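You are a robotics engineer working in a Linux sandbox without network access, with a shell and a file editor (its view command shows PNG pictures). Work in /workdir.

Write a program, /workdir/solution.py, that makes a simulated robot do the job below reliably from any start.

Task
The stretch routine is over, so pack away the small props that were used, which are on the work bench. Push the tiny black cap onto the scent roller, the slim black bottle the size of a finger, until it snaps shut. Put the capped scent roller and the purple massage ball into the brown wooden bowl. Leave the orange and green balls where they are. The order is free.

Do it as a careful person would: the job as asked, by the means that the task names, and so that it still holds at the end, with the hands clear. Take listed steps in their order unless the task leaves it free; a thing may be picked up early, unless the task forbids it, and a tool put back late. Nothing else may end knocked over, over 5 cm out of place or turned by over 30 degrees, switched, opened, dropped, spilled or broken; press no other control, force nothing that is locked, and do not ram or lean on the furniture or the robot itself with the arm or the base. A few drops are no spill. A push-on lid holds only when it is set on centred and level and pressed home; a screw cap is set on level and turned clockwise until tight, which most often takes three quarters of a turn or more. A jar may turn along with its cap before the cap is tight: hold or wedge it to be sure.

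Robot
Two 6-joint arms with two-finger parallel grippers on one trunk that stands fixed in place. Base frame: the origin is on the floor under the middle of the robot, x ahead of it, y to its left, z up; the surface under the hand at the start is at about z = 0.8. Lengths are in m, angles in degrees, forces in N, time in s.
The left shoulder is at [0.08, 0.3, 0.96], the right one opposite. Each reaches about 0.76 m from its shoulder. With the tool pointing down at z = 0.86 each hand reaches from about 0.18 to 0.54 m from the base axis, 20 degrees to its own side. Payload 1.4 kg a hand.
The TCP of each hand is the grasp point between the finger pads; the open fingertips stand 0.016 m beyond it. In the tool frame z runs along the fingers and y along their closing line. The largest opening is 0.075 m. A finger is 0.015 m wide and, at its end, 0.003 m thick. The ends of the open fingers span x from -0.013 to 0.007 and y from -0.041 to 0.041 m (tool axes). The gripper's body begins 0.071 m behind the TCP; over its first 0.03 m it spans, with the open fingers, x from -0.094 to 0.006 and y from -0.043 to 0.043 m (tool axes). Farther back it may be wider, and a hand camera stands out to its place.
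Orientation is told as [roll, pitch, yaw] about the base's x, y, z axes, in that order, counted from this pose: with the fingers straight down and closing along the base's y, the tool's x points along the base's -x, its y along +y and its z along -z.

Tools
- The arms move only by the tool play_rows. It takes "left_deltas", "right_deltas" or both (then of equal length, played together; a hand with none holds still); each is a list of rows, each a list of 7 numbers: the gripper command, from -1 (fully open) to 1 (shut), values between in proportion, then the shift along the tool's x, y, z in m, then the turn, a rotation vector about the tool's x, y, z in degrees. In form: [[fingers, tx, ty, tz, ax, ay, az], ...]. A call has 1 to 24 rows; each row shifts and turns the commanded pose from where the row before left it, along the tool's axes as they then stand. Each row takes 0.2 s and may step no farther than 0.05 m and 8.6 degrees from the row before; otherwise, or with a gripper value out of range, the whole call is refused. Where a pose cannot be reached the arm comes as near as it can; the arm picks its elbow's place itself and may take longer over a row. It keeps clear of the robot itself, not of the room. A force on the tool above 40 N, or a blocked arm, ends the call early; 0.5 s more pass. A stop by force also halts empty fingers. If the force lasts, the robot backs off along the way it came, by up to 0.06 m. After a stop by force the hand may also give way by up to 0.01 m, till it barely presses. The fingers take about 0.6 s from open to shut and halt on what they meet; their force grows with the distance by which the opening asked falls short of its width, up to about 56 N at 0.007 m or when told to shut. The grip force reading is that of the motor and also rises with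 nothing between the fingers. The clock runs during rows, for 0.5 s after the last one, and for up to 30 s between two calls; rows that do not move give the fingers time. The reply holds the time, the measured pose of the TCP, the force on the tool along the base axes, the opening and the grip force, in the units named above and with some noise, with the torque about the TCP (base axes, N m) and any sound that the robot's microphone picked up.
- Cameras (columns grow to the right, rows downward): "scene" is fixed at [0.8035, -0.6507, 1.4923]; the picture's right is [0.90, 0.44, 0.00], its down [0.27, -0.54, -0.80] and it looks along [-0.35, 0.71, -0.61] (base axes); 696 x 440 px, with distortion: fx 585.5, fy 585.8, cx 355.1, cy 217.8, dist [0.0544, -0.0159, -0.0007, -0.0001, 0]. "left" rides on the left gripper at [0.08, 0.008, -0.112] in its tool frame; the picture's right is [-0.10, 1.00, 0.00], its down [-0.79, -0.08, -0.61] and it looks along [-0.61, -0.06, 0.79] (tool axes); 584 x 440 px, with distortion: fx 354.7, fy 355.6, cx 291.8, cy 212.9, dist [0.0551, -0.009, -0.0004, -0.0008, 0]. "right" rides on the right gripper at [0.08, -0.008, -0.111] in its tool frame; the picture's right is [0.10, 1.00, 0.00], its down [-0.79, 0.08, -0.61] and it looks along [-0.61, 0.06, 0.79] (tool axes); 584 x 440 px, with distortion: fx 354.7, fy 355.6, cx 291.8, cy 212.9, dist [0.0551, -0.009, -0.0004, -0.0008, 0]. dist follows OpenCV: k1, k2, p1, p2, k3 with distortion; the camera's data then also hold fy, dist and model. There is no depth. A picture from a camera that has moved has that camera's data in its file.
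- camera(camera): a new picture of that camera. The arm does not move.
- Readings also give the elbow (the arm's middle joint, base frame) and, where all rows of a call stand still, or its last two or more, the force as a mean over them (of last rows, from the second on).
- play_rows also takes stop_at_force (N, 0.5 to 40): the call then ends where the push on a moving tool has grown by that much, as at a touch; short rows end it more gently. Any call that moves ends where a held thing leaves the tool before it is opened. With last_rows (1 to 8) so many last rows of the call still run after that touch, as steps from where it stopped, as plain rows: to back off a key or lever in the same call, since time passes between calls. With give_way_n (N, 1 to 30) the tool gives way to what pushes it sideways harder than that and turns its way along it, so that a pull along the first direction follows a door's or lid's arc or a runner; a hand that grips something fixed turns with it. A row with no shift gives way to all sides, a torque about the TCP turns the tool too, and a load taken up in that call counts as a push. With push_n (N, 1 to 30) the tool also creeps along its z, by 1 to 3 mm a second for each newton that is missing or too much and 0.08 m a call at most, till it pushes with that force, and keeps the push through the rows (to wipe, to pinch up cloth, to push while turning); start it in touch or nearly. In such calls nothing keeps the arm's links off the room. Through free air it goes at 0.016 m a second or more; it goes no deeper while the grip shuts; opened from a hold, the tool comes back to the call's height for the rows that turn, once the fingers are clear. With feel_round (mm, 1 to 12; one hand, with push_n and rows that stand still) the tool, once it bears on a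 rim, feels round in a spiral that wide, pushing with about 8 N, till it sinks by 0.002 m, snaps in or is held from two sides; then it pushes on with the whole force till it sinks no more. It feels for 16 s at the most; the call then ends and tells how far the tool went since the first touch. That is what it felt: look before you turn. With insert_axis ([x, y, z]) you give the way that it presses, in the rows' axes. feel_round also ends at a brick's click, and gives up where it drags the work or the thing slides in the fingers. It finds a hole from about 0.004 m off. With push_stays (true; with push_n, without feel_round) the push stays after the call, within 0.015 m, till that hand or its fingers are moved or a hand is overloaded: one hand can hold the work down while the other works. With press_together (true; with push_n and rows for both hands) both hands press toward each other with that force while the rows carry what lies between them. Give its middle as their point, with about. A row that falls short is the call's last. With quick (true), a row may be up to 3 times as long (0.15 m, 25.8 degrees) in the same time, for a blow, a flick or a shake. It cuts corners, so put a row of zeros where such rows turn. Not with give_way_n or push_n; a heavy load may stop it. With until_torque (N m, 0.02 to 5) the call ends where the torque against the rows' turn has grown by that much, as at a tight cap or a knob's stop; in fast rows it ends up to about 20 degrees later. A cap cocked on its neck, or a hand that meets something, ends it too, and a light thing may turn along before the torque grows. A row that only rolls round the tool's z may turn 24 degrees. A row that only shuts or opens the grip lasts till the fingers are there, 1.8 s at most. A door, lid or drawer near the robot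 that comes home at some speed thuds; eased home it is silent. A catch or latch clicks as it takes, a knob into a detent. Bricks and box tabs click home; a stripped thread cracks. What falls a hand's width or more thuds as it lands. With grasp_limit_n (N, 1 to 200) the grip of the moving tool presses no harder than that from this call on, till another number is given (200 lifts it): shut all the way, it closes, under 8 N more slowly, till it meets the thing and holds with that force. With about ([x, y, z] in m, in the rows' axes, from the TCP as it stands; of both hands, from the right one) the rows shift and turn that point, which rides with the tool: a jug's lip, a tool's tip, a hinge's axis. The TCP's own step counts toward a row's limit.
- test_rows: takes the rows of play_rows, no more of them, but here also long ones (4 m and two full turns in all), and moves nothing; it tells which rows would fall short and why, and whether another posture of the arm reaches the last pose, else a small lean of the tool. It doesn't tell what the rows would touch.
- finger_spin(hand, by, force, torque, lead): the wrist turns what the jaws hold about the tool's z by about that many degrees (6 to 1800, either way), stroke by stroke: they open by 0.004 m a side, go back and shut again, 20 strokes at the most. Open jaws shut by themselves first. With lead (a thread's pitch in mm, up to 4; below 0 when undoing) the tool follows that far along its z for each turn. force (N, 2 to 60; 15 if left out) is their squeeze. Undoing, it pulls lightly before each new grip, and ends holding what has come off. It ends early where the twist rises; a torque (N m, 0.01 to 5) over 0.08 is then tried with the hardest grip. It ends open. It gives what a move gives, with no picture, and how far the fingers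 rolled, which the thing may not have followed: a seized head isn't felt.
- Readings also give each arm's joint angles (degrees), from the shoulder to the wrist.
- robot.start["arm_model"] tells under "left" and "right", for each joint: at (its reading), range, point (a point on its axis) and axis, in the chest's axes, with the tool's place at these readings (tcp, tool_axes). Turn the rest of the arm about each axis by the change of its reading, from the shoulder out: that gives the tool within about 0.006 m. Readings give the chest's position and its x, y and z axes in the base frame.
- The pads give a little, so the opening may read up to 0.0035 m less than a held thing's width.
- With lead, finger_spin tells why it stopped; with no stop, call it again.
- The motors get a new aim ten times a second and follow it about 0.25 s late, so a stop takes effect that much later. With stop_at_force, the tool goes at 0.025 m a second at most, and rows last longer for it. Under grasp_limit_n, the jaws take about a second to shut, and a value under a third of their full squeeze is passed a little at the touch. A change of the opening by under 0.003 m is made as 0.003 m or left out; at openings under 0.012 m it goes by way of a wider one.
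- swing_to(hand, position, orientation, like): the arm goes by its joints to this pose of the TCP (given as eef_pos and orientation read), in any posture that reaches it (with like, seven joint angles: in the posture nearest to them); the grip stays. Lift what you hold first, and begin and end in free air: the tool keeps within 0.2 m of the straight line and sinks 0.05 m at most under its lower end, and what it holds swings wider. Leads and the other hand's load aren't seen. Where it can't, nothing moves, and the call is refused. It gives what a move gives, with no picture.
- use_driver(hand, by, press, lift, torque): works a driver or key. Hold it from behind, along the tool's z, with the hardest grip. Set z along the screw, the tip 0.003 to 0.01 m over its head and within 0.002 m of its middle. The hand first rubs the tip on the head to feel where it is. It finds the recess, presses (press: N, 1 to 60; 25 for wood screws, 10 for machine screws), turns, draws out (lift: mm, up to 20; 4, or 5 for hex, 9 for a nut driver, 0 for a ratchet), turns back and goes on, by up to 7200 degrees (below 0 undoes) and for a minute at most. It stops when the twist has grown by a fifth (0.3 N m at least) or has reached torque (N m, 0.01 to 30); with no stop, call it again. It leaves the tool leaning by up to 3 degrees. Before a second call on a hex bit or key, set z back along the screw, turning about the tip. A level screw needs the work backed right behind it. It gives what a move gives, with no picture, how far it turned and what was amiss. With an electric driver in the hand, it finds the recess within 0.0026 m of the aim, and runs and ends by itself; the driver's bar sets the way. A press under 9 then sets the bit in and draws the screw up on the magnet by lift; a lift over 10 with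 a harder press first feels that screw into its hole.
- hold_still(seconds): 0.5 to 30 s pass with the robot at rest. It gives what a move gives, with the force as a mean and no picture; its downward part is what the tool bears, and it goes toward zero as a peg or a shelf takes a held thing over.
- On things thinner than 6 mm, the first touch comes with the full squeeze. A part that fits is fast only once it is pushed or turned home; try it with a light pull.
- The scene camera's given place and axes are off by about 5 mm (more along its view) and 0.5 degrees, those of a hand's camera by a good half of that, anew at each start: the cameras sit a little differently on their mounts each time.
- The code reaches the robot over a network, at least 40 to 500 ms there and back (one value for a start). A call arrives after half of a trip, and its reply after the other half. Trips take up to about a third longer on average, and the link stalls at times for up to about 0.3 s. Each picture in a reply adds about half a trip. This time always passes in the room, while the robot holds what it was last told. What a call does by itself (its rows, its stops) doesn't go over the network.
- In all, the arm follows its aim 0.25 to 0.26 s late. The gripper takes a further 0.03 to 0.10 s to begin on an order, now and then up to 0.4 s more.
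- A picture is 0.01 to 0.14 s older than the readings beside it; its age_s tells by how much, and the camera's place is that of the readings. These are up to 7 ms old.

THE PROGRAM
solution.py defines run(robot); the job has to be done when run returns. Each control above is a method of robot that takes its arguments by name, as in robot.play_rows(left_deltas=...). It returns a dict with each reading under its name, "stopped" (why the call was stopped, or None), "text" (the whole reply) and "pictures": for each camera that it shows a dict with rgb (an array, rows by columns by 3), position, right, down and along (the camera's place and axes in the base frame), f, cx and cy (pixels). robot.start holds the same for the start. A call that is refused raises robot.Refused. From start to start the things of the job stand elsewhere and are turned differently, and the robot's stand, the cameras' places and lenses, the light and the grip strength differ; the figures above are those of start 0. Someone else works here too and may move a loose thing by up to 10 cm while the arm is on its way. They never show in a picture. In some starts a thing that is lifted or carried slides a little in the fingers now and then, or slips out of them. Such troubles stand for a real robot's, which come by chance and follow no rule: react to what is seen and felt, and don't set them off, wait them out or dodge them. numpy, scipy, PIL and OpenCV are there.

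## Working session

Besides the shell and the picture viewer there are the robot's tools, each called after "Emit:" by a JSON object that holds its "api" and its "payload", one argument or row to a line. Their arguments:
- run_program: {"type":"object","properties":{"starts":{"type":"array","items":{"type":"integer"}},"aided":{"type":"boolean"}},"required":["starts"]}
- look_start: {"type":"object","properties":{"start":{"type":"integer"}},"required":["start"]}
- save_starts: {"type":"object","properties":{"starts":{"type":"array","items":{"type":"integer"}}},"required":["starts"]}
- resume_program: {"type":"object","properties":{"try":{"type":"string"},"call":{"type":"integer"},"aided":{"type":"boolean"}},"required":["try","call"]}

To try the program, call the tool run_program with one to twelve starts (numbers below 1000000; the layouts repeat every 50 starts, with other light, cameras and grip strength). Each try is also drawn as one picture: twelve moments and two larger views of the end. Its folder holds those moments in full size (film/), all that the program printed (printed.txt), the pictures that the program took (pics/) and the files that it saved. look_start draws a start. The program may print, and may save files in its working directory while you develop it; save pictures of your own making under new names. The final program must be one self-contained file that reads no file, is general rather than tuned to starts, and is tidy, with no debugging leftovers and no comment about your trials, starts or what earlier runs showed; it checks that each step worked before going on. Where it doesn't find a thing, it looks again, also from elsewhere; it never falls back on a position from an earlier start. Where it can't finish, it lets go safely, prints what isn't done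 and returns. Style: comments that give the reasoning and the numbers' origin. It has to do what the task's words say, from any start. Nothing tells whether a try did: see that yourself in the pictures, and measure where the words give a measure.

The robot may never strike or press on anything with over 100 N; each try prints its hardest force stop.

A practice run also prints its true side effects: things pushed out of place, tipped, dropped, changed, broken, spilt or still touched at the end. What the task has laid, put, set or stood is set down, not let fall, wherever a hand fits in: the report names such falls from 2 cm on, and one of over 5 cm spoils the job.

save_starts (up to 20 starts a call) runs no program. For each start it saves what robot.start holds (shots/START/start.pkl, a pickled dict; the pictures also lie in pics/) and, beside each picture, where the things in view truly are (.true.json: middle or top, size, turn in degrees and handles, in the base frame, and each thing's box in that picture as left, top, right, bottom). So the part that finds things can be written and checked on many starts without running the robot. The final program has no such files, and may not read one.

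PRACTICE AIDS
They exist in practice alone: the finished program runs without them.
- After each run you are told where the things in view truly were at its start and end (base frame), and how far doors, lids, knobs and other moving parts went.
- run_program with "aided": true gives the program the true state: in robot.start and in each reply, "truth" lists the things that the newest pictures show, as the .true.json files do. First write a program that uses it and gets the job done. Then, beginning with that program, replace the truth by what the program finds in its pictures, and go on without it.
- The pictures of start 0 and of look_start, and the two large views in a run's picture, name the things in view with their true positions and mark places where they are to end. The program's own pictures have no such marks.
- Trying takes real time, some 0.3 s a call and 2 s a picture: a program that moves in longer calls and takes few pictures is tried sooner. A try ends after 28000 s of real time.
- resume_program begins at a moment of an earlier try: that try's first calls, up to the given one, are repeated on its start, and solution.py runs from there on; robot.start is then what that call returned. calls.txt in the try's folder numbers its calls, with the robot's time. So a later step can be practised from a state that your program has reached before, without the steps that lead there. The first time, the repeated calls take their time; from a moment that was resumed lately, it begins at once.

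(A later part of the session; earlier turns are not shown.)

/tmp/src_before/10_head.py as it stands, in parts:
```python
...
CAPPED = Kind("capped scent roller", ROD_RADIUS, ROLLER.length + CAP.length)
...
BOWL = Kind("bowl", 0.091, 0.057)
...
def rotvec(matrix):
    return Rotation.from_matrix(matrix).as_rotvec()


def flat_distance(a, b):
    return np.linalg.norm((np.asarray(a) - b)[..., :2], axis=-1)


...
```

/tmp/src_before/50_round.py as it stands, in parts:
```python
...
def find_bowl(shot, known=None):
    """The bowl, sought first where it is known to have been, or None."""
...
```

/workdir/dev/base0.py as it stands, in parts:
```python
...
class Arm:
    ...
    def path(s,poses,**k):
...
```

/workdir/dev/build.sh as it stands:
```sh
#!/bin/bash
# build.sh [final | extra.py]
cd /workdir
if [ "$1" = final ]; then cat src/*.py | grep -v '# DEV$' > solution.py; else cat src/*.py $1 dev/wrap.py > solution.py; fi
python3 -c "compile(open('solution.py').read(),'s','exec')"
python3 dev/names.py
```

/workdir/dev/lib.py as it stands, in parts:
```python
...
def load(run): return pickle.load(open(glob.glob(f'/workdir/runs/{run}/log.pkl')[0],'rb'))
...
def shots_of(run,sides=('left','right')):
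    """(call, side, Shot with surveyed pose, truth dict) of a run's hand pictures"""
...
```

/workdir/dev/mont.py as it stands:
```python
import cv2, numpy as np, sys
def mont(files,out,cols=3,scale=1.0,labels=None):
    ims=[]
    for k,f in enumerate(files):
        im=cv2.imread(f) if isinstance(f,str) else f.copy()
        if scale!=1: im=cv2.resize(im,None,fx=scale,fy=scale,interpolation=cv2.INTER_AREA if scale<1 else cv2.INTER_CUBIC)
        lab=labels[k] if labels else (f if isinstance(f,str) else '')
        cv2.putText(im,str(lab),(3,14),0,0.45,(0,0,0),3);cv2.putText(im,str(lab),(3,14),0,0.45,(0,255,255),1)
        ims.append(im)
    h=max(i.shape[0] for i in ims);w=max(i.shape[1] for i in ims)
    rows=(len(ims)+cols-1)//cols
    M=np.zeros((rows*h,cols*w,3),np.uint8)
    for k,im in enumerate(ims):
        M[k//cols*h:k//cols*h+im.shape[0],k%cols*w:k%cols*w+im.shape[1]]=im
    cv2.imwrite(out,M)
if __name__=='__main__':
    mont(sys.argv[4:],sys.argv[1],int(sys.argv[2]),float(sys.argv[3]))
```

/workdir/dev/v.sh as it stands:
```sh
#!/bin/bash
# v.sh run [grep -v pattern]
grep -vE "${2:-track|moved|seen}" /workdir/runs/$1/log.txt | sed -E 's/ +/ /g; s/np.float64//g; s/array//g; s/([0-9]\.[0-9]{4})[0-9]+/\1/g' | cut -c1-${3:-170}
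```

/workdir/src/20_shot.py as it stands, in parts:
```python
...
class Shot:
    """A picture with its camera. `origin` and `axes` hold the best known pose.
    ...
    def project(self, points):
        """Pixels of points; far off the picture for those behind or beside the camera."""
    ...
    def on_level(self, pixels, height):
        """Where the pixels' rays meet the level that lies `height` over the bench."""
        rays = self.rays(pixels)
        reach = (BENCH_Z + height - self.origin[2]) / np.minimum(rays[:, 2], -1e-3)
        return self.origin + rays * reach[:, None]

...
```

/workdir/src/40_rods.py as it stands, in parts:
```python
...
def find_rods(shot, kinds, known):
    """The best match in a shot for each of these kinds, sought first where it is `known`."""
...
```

```bash
cd /workdir && P=runs/036_start1455/pics; python3 dev/mont.py /tmp/m.png 3 0.9 $P/115_left.png $P/121_left.png $P/123_left.png $P/130_left.png $P/134_left.png $P/137_left.png && cat src/50_round.py && dev/build.sh
```

```text
# ---------------------------------------------------------------- the ball and the bowl

def find_ball(shot, hand=None):
    """The purple ball on the bench, or else between the fingers of a hand at this pose."""
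    best, best_share = None, 0.3    # a third of its outline is enough to place it
    steps = np.mgrid[-50:51, -50:51].reshape(2, -1).T * 0.001
    purple = cv2.morphologyEx(shot.purple, cv2.MORPH_OPEN, np.ones((3, 3)))
    for contour in cv2.findContours(purple, cv2.RETR_EXTERNAL, cv2.CHAIN_APPROX_NONE)[0]:
        pixels = contour[::1 + len(contour) // 150, 0]
        if hand:
            centres = hand[0] + 0.6 * steps @ hand[1].T[::2]
        else:
            centres = shot.on_level(pixels.mean(axis=0), BALL.radius) + steps @ np.eye(2, 3)
        if len(contour) < 20 or not in_search_area(centres.mean(axis=0)):
            continue
        rays, to_centres = shot.rays(pixels), centres - shot.origin
        beside = np.sqrt(np.maximum((to_centres ** 2).sum(axis=1)[:, None]
                                    - (to_centres @ rays.T) ** 2, 0.0)) - BALL.radius
        # Where something hides the ball its outline runs inside the disc, but never outside.
        k = np.abs(np.clip(beside, -0.003, 0.01)).sum(axis=1).argmin()
        grazing = pixels[np.abs(beside[k]) < 0.003] - shot.project(centres[k])
        share = len(np.unique(np.arctan2(*grazing.T) // (np.pi / 12))) / 24
        if share > best_share and beside[k].max() < 0.008:
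            best, best_share = Thing(BALL, centres[k]), share
    return best


def bowl_outline(shot, foot):
    """Points on the bowl's silhouette and the outward directions there."""
    radial = np.tile(level(circle(144)), (3, 1))
    radii, heights = np.repeat(BOWL_OUTSIDE, 144, axis=1)[..., None]
    points = foot + radii * radial + heights * UP
    hull = cv2.convexHull(shot.project(points).astype(np.float32), returnPoints=False)[:, 0]
    points = points[hull]
    outward = unit(np.cross(np.cross(UP, radial[hull]), points - shot.origin))
    away = points - at_height(foot, BOWL.length / 2)
    return points, outward * np.sign((outward * away).sum(axis=1))[:, None]


def fit_bowl(shot, brown, guess):
    """The bowl moved from a guessed place onto the edge of the brown, or None."""
    foot = at_height(guess, 0.0)
    for slack in (0.02, 0.02, 0.012, 0.006, 0.004, 0.003):
        points, outward = bowl_outline(shot, foot)
        reach = 2 + int(slack * shot.focal / np.linalg.norm(foot - shot.origin))
        normals, misses, found = shot.edges(points, outward, reach, -brown, 0.15)
        shown = shot.shows(points) & (sample(shot.purple, shot.project(points)) == 0)
        found &= shown
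        # Seen from low down, a millimetre's error in the camera's height would pass for a
        # centimetre of distance, so the height gets a little play.
        foot += robust_step(shot.sensitivity(points, normals)[found], misses[found], reach / 2,
                            at_height(foot, 0.0) - foot, [0.01, 0.01, 0.0005])
    if found.sum() < max(36, 0.55 * shown.sum()):
        return None
    within = brown[shot.covered_by(points) & (shot.own_hand == 0) & (shot.purple == 0)]
    # The pink timer is as red as the bowl, but it is less yellow than the bench.
    yellow = sample(shot.yellow, shot.project(points - 0.005 * outward))[found]
    if np.mean(within > 0) < 0.6 or np.mean(yellow > 0.05) < 0.3:
        return None
    return Thing(BOWL, foot + UP * BOWL.length / 2)


def find_bowl(shot, known=None):
    """The bowl, sought first where it is known to have been, or None."""
    # The bowl is 0.1 to 0.17 redder than the bench, the cork blocks about half of that.
    brown = np.where(shot.brown, np.clip((shot.red - 0.08) / 0.05, -1, 1), -1)
    bowl = known and fit_bowl(shot, brown, known.centre)
    if bowl:
        return bowl
    cell = 0.004
    cells = grid(np.arange(*SEARCH_X, cell), np.arange(*SEARCH_Y, cell), BOWL.length)
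    from_above = sample(brown * (shot.brown & (shot.own_hand == 0)), shot.project(cells))
    radius = np.hypot(*np.mgrid[-29:30, -29:30]) * cell - BOWL.radius
    kernel = np.select([radius < -0.025, radius < 0.0, radius < 0.022], [0.4, 1.0, -1.0])
    scores = cv2.filter2D(from_above, -1, kernel / np.abs(kernel).sum(),
                          borderType=cv2.BORDER_CONSTANT)
    if scores.max() < 0.1:
        return None
    return fit_bowl(shot, brown, cells.reshape(-1, 3)[scores.argmax()])
```

View /tmp/m.png

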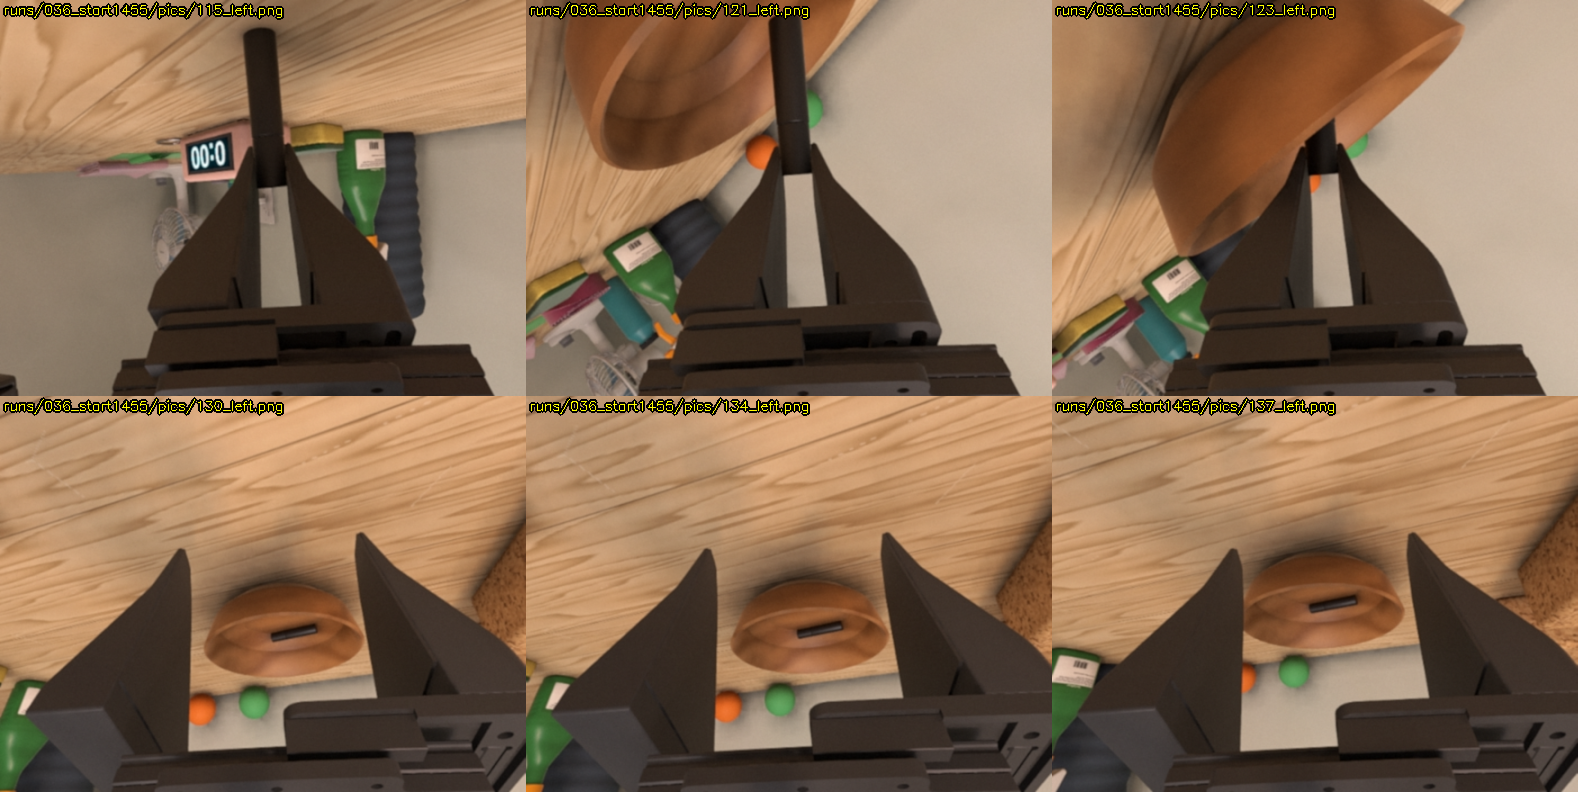

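Emit:
{"api": "run_program", "payload": {
  "starts": [1455,1563,1720,1771],
  "aided": true
}}

```text
start 1455: the program ran to its end; ended at 286 s after 140 calls; force stops 0; side effects: none; picture: runs/037_start1455/film.png
truly, at the start (base frame, m): scent roller middle [0.743, -0.074, 0.824], turned 49.0 degrees; massage ball middle [0.489, -0.067, 0.831], turned -92.0 degrees; ball bowl middle [0.754, 0.123, 0.828], turned -90.0 degrees; roller cap middle [0.5, -0.17, 0.81], turned 0.0 degrees; add key middle [0.631, -0.355, 0.859], slid to -0.0 (shut 0.0, open 0.002); hold timer middle [0.625, -0.395, 0.829], turned -90.0 degrees; start key middle [0.631, -0.395, 0.859], slid to -0.0 (shut 0.0, open 0.002); clear key middle [0.631, -0.435, 0.859], slid to -0.0 (shut 0.0, open 0.002); strap ring middle [0.597, -0.495, 0.802], turned 0.0 degrees; sponge middle [0.725, -0.375, 0.816]; yoga block middle [0.715, 0.435, 0.838], turned -9.0 degrees; middle bench drawer middle [0.55, 0.0, 0.668], slid to 0.0 (shut 0.0, open 0.36); mat spray trigger middle [0.81, -0.369, 0.98], turned to -0.0 degrees (shut 0.0, open 20.0)
truly, at the end (base frame, m): massage ball middle [0.769, 0.118, 0.837], turned -143.0 degrees; ball bowl middle [0.754, 0.123, 0.828], turned -90.0 degrees; strap ring middle [0.597, -0.495, 0.802], turned 0.0 degrees; clear key middle [0.631, -0.435, 0.859], slid to -0.0 (shut 0.0, open 0.002); start key middle [0.631, -0.395, 0.859], slid to -0.0 (shut 0.0, open 0.002); hold timer middle [0.625, -0.395, 0.829], turned -90.0 degrees; add key middle [0.631, -0.355, 0.859], slid to -0.0 (shut 0.0, open 0.002); yoga block middle [0.715, 0.435, 0.838], turned -9.0 degrees; sponge middle [0.725, -0.375, 0.816]
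truly, parts that move: add key slides from 0 (shut) to 2 (open) mm: -0 at the start, -0 to -0 on the way, -0 at the end; start key slides from 0 (shut) to 2 (open) mm: -0 at the start, -0 to -0 on the way, -0 at the end; clear key slides from 0 (shut) to 2 (open) mm: -0 at the start, -0 to -0 on the way, -0 at the end; middle bench drawer slides from 0 (shut) to 360 (open) mm: 0 at the start, 0 to 0 on the way, 0 at the end; mat spray trigger turns from 0 (shut) to 20 (open) degrees: -0 at the start, -0 to -0 on the way, -0 at the end

start 1563: the program ran to its end; ended at 220 s after 117 calls; force stops 0; side effects: none; picture: runs/037_start1563/film.png
truly, at the start (base frame, m): scent roller middle [0.607, -0.088, 0.824], turned 28.0 degrees; massage ball middle [0.402, 0.078, 0.831], turned -132.0 degrees; ball bowl middle [0.679, 0.184, 0.828], turned -66.0 degrees; hold timer middle [0.575, -0.345, 0.829], turned -90.0 degrees; roller cap middle [0.45, -0.12, 0.81], turned 0.0 degrees; strap ring middle [0.547, -0.445, 0.802], turned 0.0 degrees; yoga block middle [0.665, 0.485, 0.838], turned -9.0 degrees; stretch strap middle [0.731, -0.499, 0.819], its own corners [[0.568, -0.465, 0.802], [0.761, -0.52, 0.801], [0.761, -0.52, 0.841], [0.568, -0.425, 0.802]], 21% lying open
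truly, at the end (base frame, m): scent roller middle [0.703, 0.178, 0.813], turned -101.0 degrees; massage ball middle [0.639, 0.19, 0.837], turned -97.0 degrees; ball bowl middle [0.679, 0.184, 0.828], turned -66.0 degrees; strap ring middle [0.547, -0.445, 0.802], turned 0.0 degrees; hold timer middle [0.575, -0.345, 0.829], turned -90.0 degrees; add key middle [0.581, -0.305, 0.859], slid to -0.0 (shut 0.0, open 0.002); yoga block middle [0.665, 0.485, 0.838], turned -9.0 degrees; sponge middle [0.675, -0.325, 0.816]; right bench drawer middle [0.5, -0.697, 0.668], slid to 0.0 (shut 0.0, open 0.36)
truly, parts that move: middle bench drawer slides from 0 (shut) to 360 (open) mm: 0 at the start, 0 to 0 on the way, 0 at the end; add key slides from 0 (shut) to 2 (open) mm: -0 at the start, -0 to -0 on the way, -0 at the end; right bench drawer slides from 0 (shut) to 360 (open) mm: 0 at the start, 0 to 0 on the way, 0 at the end

start 1720: the program ran to its end; ended at 297 s after 145 calls; force stops 0; side effects: none; picture: runs/037_start1720/film.png
truly, at the start (base frame, m): scent roller middle [0.672, -0.275, 0.824], turned -30.0 degrees; massage ball middle [0.641, -0.074, 0.831], turned 73.0 degrees; ball bowl middle [0.704, 0.174, 0.828], turned -11.0 degrees; roller cap middle [0.45, -0.17, 0.81], turned 0.0 degrees; add key middle [0.581, -0.355, 0.859], slid to -0.0 (shut 0.0, open 0.002); start key middle [0.581, -0.395, 0.859], slid to -0.0 (shut 0.0, open 0.002); hold timer middle [0.575, -0.395, 0.829], turned -90.0 degrees; clear key middle [0.581, -0.435, 0.859], slid to -0.0 (shut 0.0, open 0.002); strap ring middle [0.547, -0.495, 0.802], turned 0.0 degrees; sponge middle [0.675, -0.375, 0.816]; yoga block middle [0.665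, 0.435, 0.838], turned -9.0 degrees; mat spray trigger middle [0.76, -0.369, 0.98], turned to -0.0 degrees (shut 0.0, open 20.0); mat spray middle [0.79, -0.365, 0.912], turned 8.0 degrees; stretch strap middle [0.731, -0.549, 0.819], its own corners [[0.568, -0.515, 0.802], [0.761, -0.57, 0.801], [0.761, -0.57, 0.841], [0.568, -0.475, 0.802]], 21% lying open
truly, at the end (base frame, m): scent roller middle [0.729, 0.166, 0.813], turned 81.0 degrees; massage ball middle [0.666, 0.183, 0.837], turned 29.0 degrees; ball bowl middle [0.704, 0.174, 0.828], turned -11.0 degrees; clear key middle [0.581, -0.435, 0.859], slid to -0.0 (shut 0.0, open 0.002); strap ring middle [0.547, -0.495, 0.802], turned 0.0 degrees; start key middle [0.581, -0.395, 0.859], slid to -0.0 (shut 0.0, open 0.002); hold timer middle [0.575, -0.395, 0.829], turned -90.0 degrees; add key middle [0.581, -0.355, 0.859], slid to -0.0 (shut 0.0, open 0.002); yoga block middle [0.665, 0.435, 0.838], turned -9.0 degrees; sponge middle [0.675, -0.375, 0.816]
truly, parts that move: add key slides from 0 (shut) to 2 (open) mm: -0 at the start, -0 to -0 on the way, -0 at the end; start key slides from 0 (shut) to 2 (open) mm: -0 at the start, -0 to -0 on the way, -0 at the end; clear key slides from 0 (shut) to 2 (open) mm: -0 at the start, -0 to -0 on the way, -0 at the end; mat spray trigger turns from 0 (shut) to 20 (open) degrees: -0 at the start, -0 to -0 on the way, -0 at the end

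start 1771: the program ran to its end; ended at 201 s after 116 calls; force stops 0; side effects: none; picture: runs/037_start1771/film.png
truly, at the start (base frame, m): scent roller middle [0.681, -0.222, 0.824], turned -125.0 degrees; massage ball middle [0.501, 0.016, 0.831], turned 4.0 degrees; ball bowl middle [0.677, 0.191, 0.828], turned -55.0 degrees; roller cap middle [0.5, -0.17, 0.81], turned 0.0 degrees; add key middle [0.631, -0.355, 0.859], slid to -0.0 (shut 0.0, open 0.002); hold timer middle [0.625, -0.395, 0.829], turned -90.0 degrees; strap ring middle [0.597, -0.495, 0.802], turned 0.0 degrees; yoga block middle [0.715, 0.435, 0.838], turned -9.0 degrees
truly, at the end (base frame, m): scent roller middle [0.711, 0.167, 0.813], turned 175.0 degrees; massage ball middle [0.654, 0.192, 0.837], turned 24.0 degrees; ball bowl middle [0.677, 0.191, 0.828], turned -55.0 degrees; strap ring middle [0.597, -0.495, 0.802], turned 0.0 degrees; hold timer middle [0.625, -0.395, 0.829], turned -90.0 degrees; add key middle [0.631, -0.355, 0.859], slid to -0.0 (shut 0.0, open 0.002); yoga block middle [0.715, 0.435, 0.838], turned -9.0 degrees
truly, parts that move: add key slides from 0 (shut) to 2 (open) mm: -0 at the start, -0 to -0 on the way, -0 at the end; start key slides from 0 (shut) to 2 (open) mm: -0 at the start, -0 to -0 on the way, -0 at the end; clear key slides from 0 (shut) to 2 (open) mm: -0 at the start, -0 to -0 on the way, -0 at the end; mat spray trigger turns from 0 (shut) to 20 (open) degrees: -0 at the start, -0 to -0 on the way, -0 at the end
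```

```bash
cd /workdir && dev/v.sh 037_start1455 "track|moved|press|off" 200 | tail -60; cat src/20_shot.py | sed -n 1,90p
```

```text
[61 112s] handover [19.78 19.91 19.98 20.11 20.36 20.92 inf inf inf 22.32 25.61 inf inf inf inf inf inf inf inf inf inf inf inf inf inf inf inf inf inf inf] [ 0.49 -0.19 0.8 ]
[65 121s] HELD true-est [ 0.6 -0.4 -8.7] tilt 0 0 z [0.816, 0.864] gap 0.0125 tied True
[65 121s] seen bowl[748. 119.] e[-6. -4.]; purple[489. -66.] e[0. 1.];
[67 124s] HELD true-est [ 0.5 0. -8.8] tilt 0 0 z [0.805, 0.853] gap 0.0125 tied True
[67 124s] seen purple[489. -65.] e[0. 2.];
[68 127s] HELD true-est [ 1.3 0.4 -8.7] tilt 0 0 z [0.8, 0.848] gap 0.0125 tied True
[70 131s] ROUND ['capped scent roller', 'purple ball']
[70 131s] locate left bowl
[73 139s] seen
[74 139s] seen bowl[763. 122.] e[ 9. -1.]; purple[495. -72.] e[ 6. -5.]; capped[ 499. -194.] e[ 8. -3.];
[76 143s] seen bowl[756. 120.] e[ 2. -3.];
[76 143s] locate left capped scent roller
[79 150s] seen purple[498. -75.] e[ 9. -8.]; capped[ 501. -203.] e[ 10. -12.];
[79 150s] approach left capped scent roller (([ 494.77, -196.93, 857.63]), (27.9689))
[82 156s] seen
[82 156s] locate left capped scent roller
[86 164s] seen purple[496. -74.] e[ 7. -7.]; capped[ 496. -201.] e[ 5. -10.];
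[86 164s] approach left capped scent roller (([ 490.57, -195.01, 857.63]), (27.9688))
[89 170s] seen capped[ 499. -202.] e[ 8. -11.];
[91 174s] seen capped[ 494. -197.] e[ 3. -6.];
[94 180s] closed 0.0129
[95 180s] held [15.39 -0.26 22.72] [-0.86 -0. -0.5 ]
[95 180s] HELD true-est [-4.5 8.1 -7.5] tilt 0 0 z [0.8, 0.848] gap 0.0129 tied True
[95 180s] lay fall 0.0289 28.9790
[95 180s] approach left bowl (([718.53, 150.09, 864.57]), (28.9790))
[100 192s] HELD true-est [-10.5 10.1 -7.6] tilt 34 35 z [0.88, 0.928] gap 0.0129 tied True
[100 192s] seen bowl[761. 121.] e[ 7. -2.];
[102 198s] HELD true-est [-10.3 8.6 -6.1] tilt 34 34 z [0.821, 0.869] gap 0.0129 tied True
[102 198s] seen bowl[761. 120.] e[ 7. -3.];
[102 198s] HELD true-est [-10.3 8.6 -6.1] tilt 34 34 z [0.821, 0.869] gap 0.0129 tied True
[105 205s] locate left bowl
[108 211s] seen bowl[756. 120.] e[ 2. -3.];
[108 211s] ROUND ['purple ball']
[108 211s] locate left bowl
[111 216s] seen bowl[756. 120.] e[ 2. -3.]; capped LYING[790. 97.] e[ 21. -15.];
[111 216s] locate left purple ball
[114 223s] seen purple[494. -77.] e[ 5. -10.];
[114 223s] approach left purple ball (([491.25, -74.68, 827.52]), (1.3648))
[117 228s] seen purple[493. -77.] e[ 4. -10.];
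[119 233s] seen purple[493. -78.] e[ 4. -11.];
[122 239s] closed 0.0574
[123 239s] held [-0.97 -0.03 0.55] [-0.65 -0. -0.76]
[123 239s] HELD true-est [-5.2 11.1 -2.5] tilt 1 0 z [0.797, 0.861] gap 0.0574 tied True
[123 239s] lay fall 0.0173 13.7933
[123 239s] approach left bowl (([714.42, 130.68, 857.16]), (13.7933))
[126 248s] HELD true-est [-21. 5.6 -7.8] tilt 25 25 z [0.87, 0.965] gap 0.0568 tied False
[126 248s] seen bowl[768. 119.] e[14. -4.];
[126 248s] locate left bowl
[129 255s] HELD true-est [-11.3 1.5 -2.1] tilt 21 22 z [0.881, 0.971] gap 0.0568 tied True
[129 255s] seen bowl[767. 118.] e[13. -5.];
[129 255s] lay fall 0.0195 17.4720
[129 255s] approach left bowl (([717.96, 130.46, 856.03]), (17.4720))
[132 262s] HELD true-est [-19.6 8.1 -8.1] tilt 26 25 z [0.871, 0.967] gap 0.0568 tied False
[132 262s] seen bowl[765. 117.] e[11. -6.];
[134 268s] HELD true-est [-16.6 7.8 -4.6] tilt 26 25 z [0.81, 0.905] gap 0.0568 tied False
[134 268s] seen bowl[762. 117.] e[ 8. -6.];
[134 268s] HELD true-est [-16.6 7.8 -4.6] tilt 26 25 z [0.81, 0.905] gap 0.0568 tied False
[136 274s] locate left bowl
[139 280s] seen bowl[755. 120.] e[ 1. -3.]; purple[799. 107.] e[ 30. -11.];
[139 280s] ROUND []
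# ---------------------------------------------------------------- pictures

CLIPPED = 250   # a smoothed colour channel above this has met the camera's limit


def blur(image, sigma):
    return cv2.GaussianBlur(image, (0, 0), sigma)


def sample(image, pixels, outside=0.0):
    """The image's values at an array of (column, row) positions."""
    where = np.asarray(pixels, np.float32)
    values = cv2.remap(image, where.reshape(-1, where.shape[-2], 2), None, cv2.INTER_LINEAR,
                       borderValue=outside)
    return values.reshape(where.shape[:-1] + image.shape[2:])


def hues(colour):
    """Redness and yellowness of colours, as log ratios that brightness does not change.

    Grain and shadow deepen red-over-green by 0.4 of green-over-blue; redness leaves that out.
    """
    red, green, blue = np.moveaxis(np.log(colour), -1, 0)
    return red - green - 0.4 * (green - blue), green - blue


class Shot:
    """A picture with its camera. `origin` and `axes` hold the best known pose.

    Colours are told relative to the bare bench, which takes out the camera's cast.
    """

    def __init__(self, picture, first=None):
        self.rgb = np.asarray(picture["rgb"])
        self.origin = np.array(picture["position"], float)
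        self.axes = Rotation.from_matrix(
            np.array([picture["right"], picture["down"], picture["along"]]).T).as_matrix()
        self.focal = picture["f"]
        self.matrix = np.array([[self.focal, 0.0, picture["cx"]],
                                [0.0, picture.get("fy", self.focal), picture["cy"]],
                                [0.0, 0.0, 1.0]])
        self.distortion = np.array(picture.get("dist", np.zeros(5)), float)
        self.value = blur(self.rgb.astype(np.float32), 0.6).max(axis=2)
        self.own_hand = np.zeros(self.value.shape, np.uint8)

        colour = blur(self.rgb.astype(np.float32) + 4, 1.2)
        self.wood_colour = self._wood_colour(colour, first)
        # Overexposure clips red, then green. It hides how red, yellow and bright the bench is.
        self.red, self.yellow = (np.where(colour[..., channel] > CLIPPED, np.maximum(hue, 0), hue)
                                 for channel, hue in enumerate(hues(colour / self.wood_colour)))
        blues = colour[(np.abs(self.red) < 0.03) & (np.abs(self.yellow) < 0.08), 2]
        gain = np.median(blues) / self.wood_colour[2] if len(blues) > 500 else 1.0
        self.wood_value = self.wood_colour[0] * max(gain, 1.0)
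        bench = (self.red > -0.15) & (self.red < 0.055) & (np.abs(self.yellow - 0.04) < 0.21)
        lit = (bench & (colour[..., 1] > 0.55 * self.wood_colour[1])).astype(np.uint8)
        square = np.ones((5, 5), np.uint8)
        self.wood = cv2.erode(cv2.morphologyEx(lit, cv2.MORPH_CLOSE, square), square)
        self.bench = (bench & (self.value > 0.3 * self.wood_value)).astype(np.uint8)
        # Not the bench, not the grey robot, and neither the ball's purple nor the bowl's brown.
        grey = (self.red > -0.2) & (self.red < 0.04) & (self.yellow < 0.0)
        purple = (self.red > 0.25) & (self.yellow < -0.62) & (self.red < -0.9 * self.yellow)
        self.brown = (self.yellow > -0.1) & (self.yellow < 0.5) & (np.abs(self.red) < 0.21)
        self.purple = purple.astype(np.uint8)
        self.foreign = (~(bench | grey | purple | self.brown)).astype(np.uint8)

    def _wood_colour(self, colour, first):
        """The bench's colour where it is not overexposed. The cast stays as in the first shot."""
        unclipped, green = cv2.dilate(colour[..., 0], np.ones((5, 5))) < CLIPPED, colour[..., 1]
        if first:
            red, yellow = hues(colour / first.wood_colour)
            wood = (unclipped & (green > 0.5 * first.wood_colour[1])
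                    & (np.abs(red) < 0.03) & (np.abs(yellow) < 0.08))
            return np.median(colour[wood], axis=0) if wood.sum() > 500 else first.wood_colour
        middle = self.covered_by(grid(np.linspace(0.42, 0.7, 9), np.linspace(-0.4, 0.4, 17), 0.0))
        red, yellow = hues(colour)
        warm = middle & (np.abs(red) < 0.3) & (yellow > 0.12) & (yellow < 0.7)
        # The fingers, the bowl and the cork blocks are warm too, but darker or redder.
        warm &= unclipped & (green > 0.66 * np.percentile(green[warm], 80))
        return np.median(colour[warm & (red < np.percentile(red[warm], 30) + 0.05)], axis=0)

    def shrink(self):
        """Free the memory of all that is only needed to find things in a new shot."""
        del self.value, self.red, self.yellow, self.brown, self.purple, self.own_hand

    def project(self, points):
        """Pixels of points; far off the picture for those behind or beside the camera."""
        local = (points - self.origin) @ self.axes
        depth = np.maximum(local[..., 2], 1e-3)
        x, y = local[..., 0] / depth, local[..., 1] / depth
        r2 = np.minimum(x * x + y * y, 2.0)     # the lens model only holds inside the picture
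```

```bash
cd /workdir && cat > /tmp/a.py <<'E'
import sys,glob;sys.path.insert(0,'/workdir/dev')
import cv2,numpy as np
from mont import mont
ims=[];lab=[]
for r in ['036_start1455','036_start1563','036_start1720','036_start1771','037_start1455']:
    f=cv2.imread(f'runs/{r}/film.png')[600:,:640];ims.append(f);lab.append(r)
mont(ims,'/tmp/m.png',3,1.0,lab)
E
python3 /tmp/a.py
```

```text
(no output)
```

View /tmp/m.png

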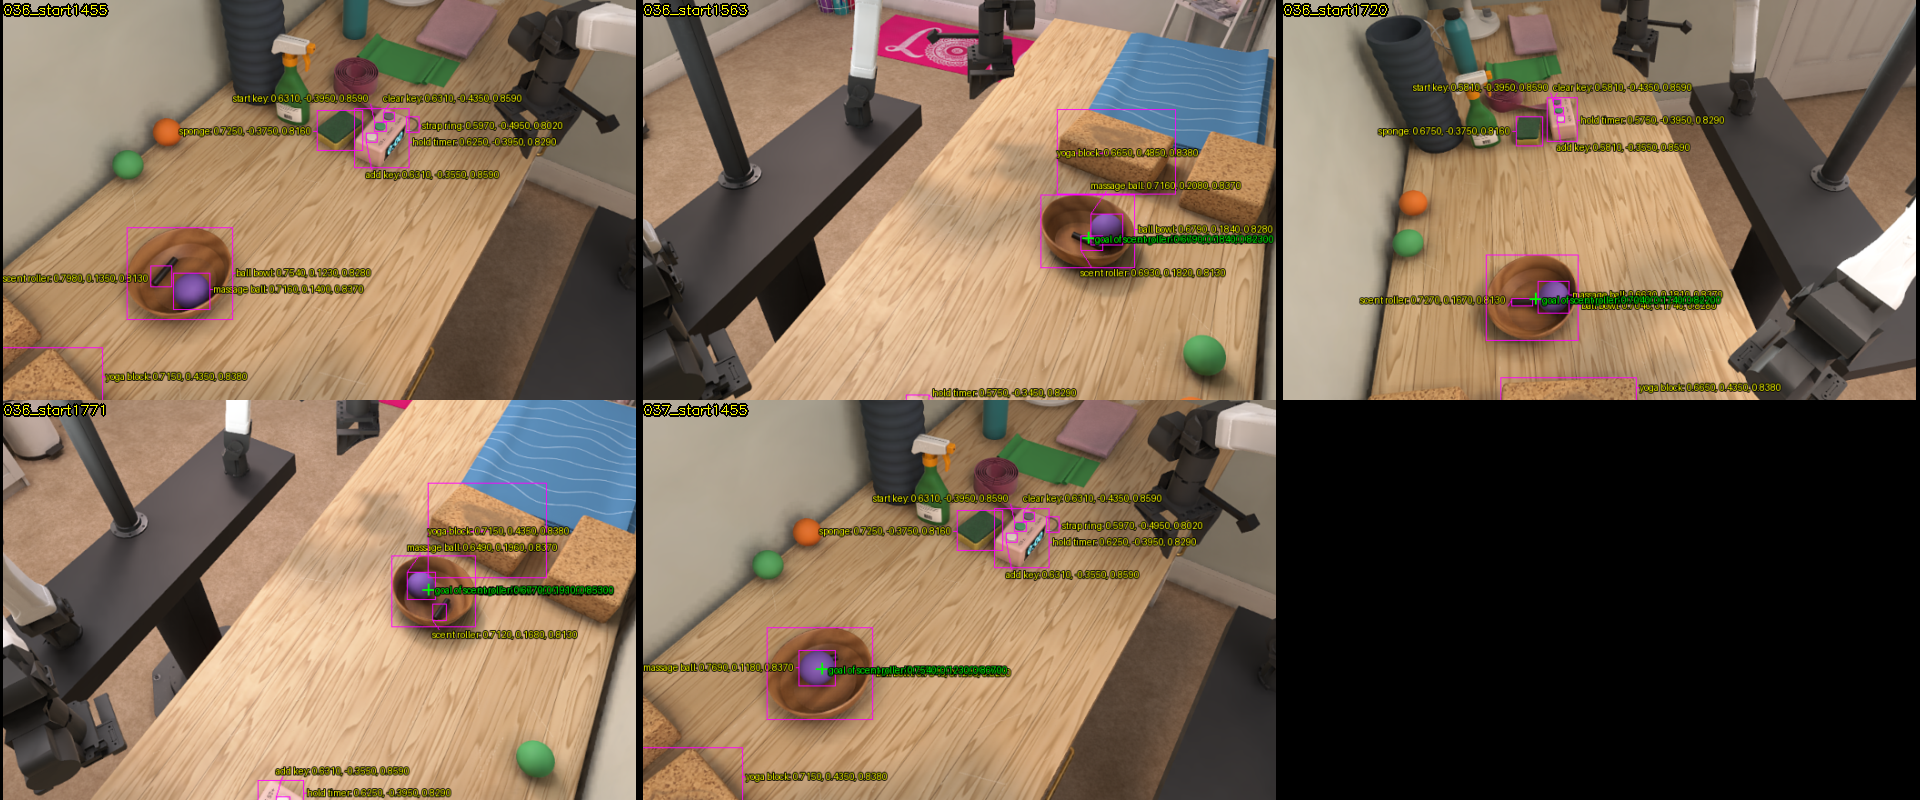

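```bash
cd /workdir && sed -n 90,140p src/20_shot.py; cat > /tmp/b.py <<'E'
import sys;sys.path.insert(0,'/workdir/dev')
from lib import *
def pic(r,n):
    d=json.load(open(f'runs/{r}/pics/{n}.json'));d['rgb']=cv2.imread(f'runs/{r}/pics/{n}.png')[...,::-1].copy();return d
r='036_start1455'
# camera pose correction from the logged rerun's matching view
L=load('037_start1455')
S={k:s for k,side,s,T in shots_of('037_start1455',('left',))}
raw=Shot(L[111]['r']['pictures']['left']);good=S[111]
dR=raw.axes.T@good.axes;dp=good.origin-raw.origin
print(raw.origin,np.degrees(rotvec(dR)),dp*1e3)
first=Shot(pic(r,'000_left'))
for n in ['130_left','134_left','137_left','146_left','149_left']:
    s=Shot(pic(r,n),first);print(n,s.origin,end=' ');s.origin=s.origin+dp;s.axes=s.axes@dR
    b=find_bowl(s);rod=find_rods(s,[CAPPED],{}).get(CAPPED)
    if b and rod:
        mouth=s.on_level(s.project(rod.centre),BOWL.length)[0]
        print('bowl',b.centre*1e3,'rod',rod.centre*1e3,'apart',flat_distance(b.centre,rod.centre)*1e3,'mouth',flat_distance(mouth,b.centre)*1e3)
    else: print(b,rod)
E
python3 /tmp/b.py
```

```text
        r2 = np.minimum(x * x + y * y, 2.0)     # the lens model only holds inside the picture
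        k1, k2, p1, p2, k3 = self.distortion
        gain = 1 + r2 * (k1 + r2 * (k2 + r2 * k3))
        tilt = np.where(r2 < 2.0, 2 * (p1 * y + p2 * x), 0.0)
        bent = np.stack([x * (gain + tilt) + p2 * r2, y * (gain + tilt) + p1 * r2], axis=-1)
        return np.clip(bent * self.matrix.diagonal()[:2] + self.matrix[:2, 2], -5000, 5000)

    def rays(self, pixels):
        flat = cv2.undistortPoints(np.asarray(pixels, float).reshape(-1, 1, 2),
                                   self.matrix, self.distortion)[:, 0]
        return unit(np.c_[flat, np.ones(len(flat))]) @ self.axes.T

    def on_level(self, pixels, height):
        """Where the pixels' rays meet the level that lies `height` over the bench."""
        rays = self.rays(pixels)
        reach = (BENCH_Z + height - self.origin[2]) / np.minimum(rays[:, 2], -1e-3)
        return self.origin + rays * reach[:, None]

    def covered_by(self, points, margin=0):
        """The pixels within `margin` of the points' hull."""
        hull = cv2.convexHull(np.round(self.project(points)).reshape(-1, 2).astype(np.int32))
        mask = cv2.fillConvexPoly(np.zeros(self.value.shape, np.uint8), hull, 1)
        return cv2.polylines(mask, [hull], True, 1, thickness=max(2 * margin, 1)) > 0

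    def hide(self, points):
        """Mark the hull of these points as covered by the robot."""
        self.own_hand[self.covered_by(points, 2)] = 1
        for mask in (self.wood, self.bench, self.foreign):
            mask[self.own_hand > 0] = 0

    def shows(self, points):
        """Which points lie in the picture and off the camera's own hand."""
        return sample(self.own_hand, self.project(np.atleast_2d(points)), outside=1) == 0

    def edges(self, points, outward, reach, image=None, least_step=None):
        """Seek a dark-to-light edge within `reach` pixels of each point of an outline.

        Gives the outward directions in the picture, the edges' distances along them, and
        which points have such an edge at all.
        """
        if image is None:
            # Black against lit or shaded wood rises by well over a twentieth of the wood's
            # brightness a pixel; the grain, and black against the grey fingers, do not.
            image, least_step = np.minimum(self.value, self.wood_value), 0.07 * self.wood_value
        pixels = self.project(points)
        normals = unit(self.project(points + 1e-4 * outward) - pixels + 1e-12)
        steps = np.arange(-reach - 1, reach + 1.01, 0.5)
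        lines = pixels[:, None] + normals[:, None] * steps[:, None]
        profile = sample(image, lines, outside=np.nan)
        rise = np.nan_to_num(profile[:, 2:] - profile[:, :-2])
        best = rise[:, 1:-1].argmax(axis=1) + 1
[0.43 0.22 1.02] [-8.39  2.56 -2.4 ] [-18.93 -11.21 -11.02]
130_left [0.43 0.22 1.02] bowl [755.35 122.63 831.39] rod [825.05 121.61 806.8 ] apart 69.70306862994074 mouth 40.17057566949071
134_left [0.43 0.22 1.02] bowl [755.86 122.48 831.55] rod [825.16 121.74 806.8 ] apart 69.30819097391742 mouth 37.89582319732448
137_left [0.45 0.23 1.  ] bowl [754.92 122.34 828.72] rod [818.63 121.09 806.8 ] apart 63.71463900925367 mouth 48.092822751198895
146_left [0.43 0.22 1.02] bowl [755.27 119.07 831.62] rod [824.52 118.18 806.8 ] apart 69.26116581890173 mouth 40.2755808088227
149_left [0.45 0.23 1.01] bowl [752.85 122.28 829.51] rod [818.07 122.09 806.8 ] apart 65.21737576561164 mouth 45.221651195137675
```

```bash
cd /workdir && cat src/55_plan.py
```

```text
# ---------------------------------------------------------------- room for the hand

class Relief:
    """A height map of all that stands on the bench."""

    CELL = 0.002
    MARGINS = np.array([0.0, 0.004, 0.01, 0.02])
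    CELLS = grid(np.arange(*SEARCH_X, CELL), np.arange(*SEARCH_Y, CELL), 0.0)
    CLUTTER_HEIGHT = 0.066      # the timer with its keys, the tallest thing near the props

    def __init__(self, things, shots):
        # Clutter is where some shot shows a foreign colour and none shows the bare bench.
        self.bare, foreign = np.zeros((2,) + self.CELLS.shape[:2], bool)
        for shot in shots:
            pixels = shot.project(self.CELLS)
            self.bare |= sample(shot.bench, pixels) > 0
            foreign |= sample(shot.foreign, pixels) > 0
        clutter = cv2.morphologyEx((foreign & ~self.bare).astype(np.uint8), cv2.MORPH_OPEN,
                                   np.ones((5, 5), np.uint8))
        heights = (clutter * self.CLUTTER_HEIGHT).astype(np.float32)
        for thing in things:
            heights = np.maximum(heights, self._heights_of(thing), dtype=np.float32)
        self.layers = [cv2.dilate(heights, cv2.getStructuringElement(
            cv2.MORPH_ELLIPSE, (1 + 2 * round(margin / self.CELL),) * 2))
            for margin in self.MARGINS]

    def _heights_of(self, thing):
        offsets = (self.CELLS - thing.centre) * [1, 1, 0]
        half = thing.kind.length / 2 + NECK.length * (thing.kind is ROLLER)
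        if not thing.stands:
            along = offsets @ thing.axis
            across = np.linalg.norm(offsets - along[..., None] * thing.axis, axis=-1)
            return ((np.abs(along) < half) & (across < ROD_RADIUS)) * (
                thing.centre[2] - BENCH_Z + ROD_RADIUS)
        radius = np.linalg.norm(offsets, axis=-1)
        if thing.kind is BOWL:
            half = np.interp(radius, *BOWL_INSIDE) - half
        if thing.kind is BALL:
            half = np.sqrt(np.maximum(BALL.radius ** 2 - radius ** 2, 0.0))
        return (radius < thing.kind.radius) * (thing.centre[2] - BENCH_Z + half)

    def intrusion(self, positions, axes, points):
        """For each pose and margin, how far the tool's points lie under the widened relief."""
        origins = (positions - self.CELLS[0, 0])[..., None]
        x, y, z = np.float32(origins + axes @ np.swapaxes(points, -1, -2)).transpose(1, 0, 2)
        cells = cv2.convertMaps(y / self.CELL, x / self.CELL, cv2.CV_16SC2, nninterpolation=True)[0]
        return np.stack([(cv2.remap(layer, cells, None, cv2.INTER_NEAREST) - z).max(axis=1)
                         for layer in self.layers], axis=1)

    def crowding(self, positions, axes, points):
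        """What it costs to bring the points so near to things; endless where they might touch."""
        depths = self.intrusion(positions, axes, points)
        near = np.clip(depths[:, 2:] + 0.6 * self.MARGINS[2:], 0.0, 0.02) @ [150.0, 50.0]
        return np.where(depths[:, 1] < -0.001, near, np.inf)

    def hides(self, positions, axes, point):
        """For each pose, whether something stands between the hand's camera and a point."""
        sight = np.linspace(CAMERA, ((point - positions)[:, None] @ axes)[:, 0], 20, axis=1)
        return self.intrusion(positions, axes, sight[:, :-2])[:, 1] > 0


def cheapest(rough, exact):
    """The index for which exact(indices) is least, and that cost.

    It is dear to work out, so it is only asked for where the lower, rough cost leaves a chance.
    """
    best, least = None, np.inf
    order = np.argsort(rough)
    for batch in np.array_split(order, 1 + len(order) // 200):
        if not rough[batch[0]] < least:
            break
        costs = exact(batch)
        if costs.min() < least:
            best, least = batch[costs.argmin()], costs.min()
    return best, least


def spins(count):
    """Turns about z that divide the circle."""
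    return Rotation.from_rotvec(np.outer(circle(count), UP)).as_matrix()


Plan = namedtuple("Plan", "position axes cost")
Grasp = namedtuple("Grasp", "position axes cost width")


def cost_of(plan):
    return plan.cost if plan else np.inf


def open_gap(width):
    """The opening with which to come down on a thing: a centimetre of room on either side."""
    return min(width + 0.02, FULL_GAP)


def release_gap(width):
    return min(width + 0.01, FULL_GAP)


def grasps(thing):
    """All ways to take a thing with a level closing line, without regard to reach or room.

    They come in groups that need the same opening.
    """
    width = 2 * thing.kind.radius
    # Each hold: headings, the point taken, its place in the tool, a cost and the width met.
    if thing.kind is BALL:
        holds = [(circle(24), thing.centre, [-0.005, 0.0, -0.001], 0.0, width)]
    elif thing.stands:
        # Near its top, which keeps the camera off the bench and the cap's rim free. The
        # very tips serve only where the arm is too short for a fuller hold.
        point = at_height(thing.centre, thing.kind.length - (0.007 if thing.kind is CAP else 0.009))
        holds = [(circle(24), point, [-0.001, 0.0, depth], cost, width)
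                 for depth, cost in ((0.009, 0.0), (0.013, 4.0))]
    else:
        # Fingers that come askew turn a lying rod into line as they close.
        headings = np.arctan2(thing.axis[1], thing.axis[0]) + circle(2)
        holds = [(headings + skew, thing.centre + 0.003 * thing.axis, [0.0, 0.0, 0.0125],
                  8 * skew ** 2, width / np.cos(skew) + 0.016 * abs(np.tan(skew)))
                 for skew in np.radians([0, -20, 20, -40, 40])]
    tips = section_corners(FINGER_SECTIONS[0], width, 1)
    for headings, point, pad, cost, width in holds:
        axes = np.array([attitude(heading, pitch) for heading in headings
                         for pitch in np.radians(np.arange(-50, 61, 5))])
        positions = point - axes @ pad
        positions[:, 2] = np.maximum(positions[:, 2],
                                     BENCH_Z + 0.0015 - (axes[:, 2] @ tips.T).min(axis=1))
        yield positions, axes, cost, width


def plan_grasp(arm, relief, thing, onward):
    """The best grasp, or None; `onward` tells what a thing so held costs at the next step."""
    best = None
    for positions, axes, cost, width in grasps(thing):
        costs = (cost + arm.strain(positions, axes)
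                 + 15 * relief.hides(positions, axes, thing.centre)
                 + relief.crowding(positions, axes, hand_points(width, open_gap(width))))
        for k in np.argsort(costs):
            if not costs[k] < cost_of(best):
                break
            total = costs[k] + onward(thing.squared(axes[k, :, 1]).seen_from(positions[k], axes[k]))
            if total < cost_of(best):
                best = Grasp(positions[k], axes[k], total, width)
    return best


def upright(held, axes):
    """The tool's axes, turned the least that makes the held rod stand."""
    axis = axes @ held.axis
    about = np.cross(axis, UP) + 1e-9 * axes[:, 1]
    return turn(unit(about) * np.arccos(np.clip(axis[2], -1, 1))) @ axes


def plan_stand(arm, relief, held, feet):
    """The best pose that holds a rod upright with its foot at one of `feet`."""
    axes = np.tile(spins(24) @ upright(held, TOOL_DOWN), (len(feet), 1, 1))
    positions = np.repeat(feet, 24, axis=0) - axes @ held.foot
    points, strain = hand_points(open_gap(2 * ROD_RADIUS)), arm.strain(positions, axes)
    k, cost = cheapest(strain, lambda batch: (
        strain[batch] + relief.crowding(positions[batch], axes[batch], points)))
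    return None if k is None else Plan(positions[k], axes[k], cost)


def plan_lay(arm, relief, held, spots, pointing=(0.0, 0.0, 0.0)):
    """The best pose that lays the held thing down over one of `spots`, with the least fall.

    `pointing` is the way that its top should point, if that matters.
    """
    leans = [attitude(arm.heading(spots[0]) + np.radians(aside), np.radians(pitch))
             for aside in (0, -25, 25, -55, 55, -90, 90, 180)
             for pitch in (range(10, 61, 10) if aside else range(0, 81, 5))]
    attitudes = (np.array(leans)[:, None] @ spins(18)).reshape(-1, 3, 3)
    if held.kind is not BALL:
        # Leaning by less than 25 degrees a rod might stay standing, and be in the way.
        attitudes = attitudes[np.abs(attitudes[:, 2] @ held.axis) < 0.9]
    axes = np.tile(attitudes, (len(spots), 1, 1))
    positions = np.vstack([over + UP * relief.intrusion(over, attitudes, held.surface())[:, :1]
                           for over in np.asarray(spots)[:, None] - attitudes @ held.centre])
    falls = (positions + axes @ held.centre)[:, 2]
    falls -= falls.min()
    costs = arm.strain(positions, axes) - 5 * (axes @ held.axis) @ pointing
    points = hand_points(release_gap(2 * held.kind.radius))

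    def fall_cost(falls):
        # A fall of over 5 cm would spoil the job.
        return np.where(falls < 0.045, (falls / 0.006) ** 2, np.inf)

    def lifted(batch):
        """Where the hand does not fit in, it lets go higher: three such lifts and their costs."""
        depths = relief.intrusion(positions[batch], axes[batch], points)[:, 1]
        lifts = np.maximum(np.add.outer([0.002, 0.006, 0.012], depths), 0.0)
        crowding = [relief.crowding(positions[batch] + np.outer(lift, UP), axes[batch], points)
                    for lift in lifts]
        return lifts, costs[batch] + fall_cost(falls[batch] + lifts) + crowding

    k, cost = cheapest(costs + fall_cost(falls), lambda batch: lifted(batch)[1].min(axis=0))
    if k is None:
        return None
    lifts, totals = lifted([k])
    if held is arm.held: trace('   lay fall', falls[k] + lifts[totals.argmin(), 0], cost)  # DEV
    return Plan(positions[k] + UP * lifts[totals.argmin()], axes[k], cost)


def plan_pack(arm, relief, held, bowl):
    """The best pose that lays the held thing into the bowl."""
    around = level(arm.heading(bowl.centre) + circle(8))
    offsets = np.vstack([np.zeros(3)] + [radius * around for radius in (0.015, 0.03, 0.042, 0.05)])
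    return plan_lay(arm, relief, held, bowl.centre + offsets)
```

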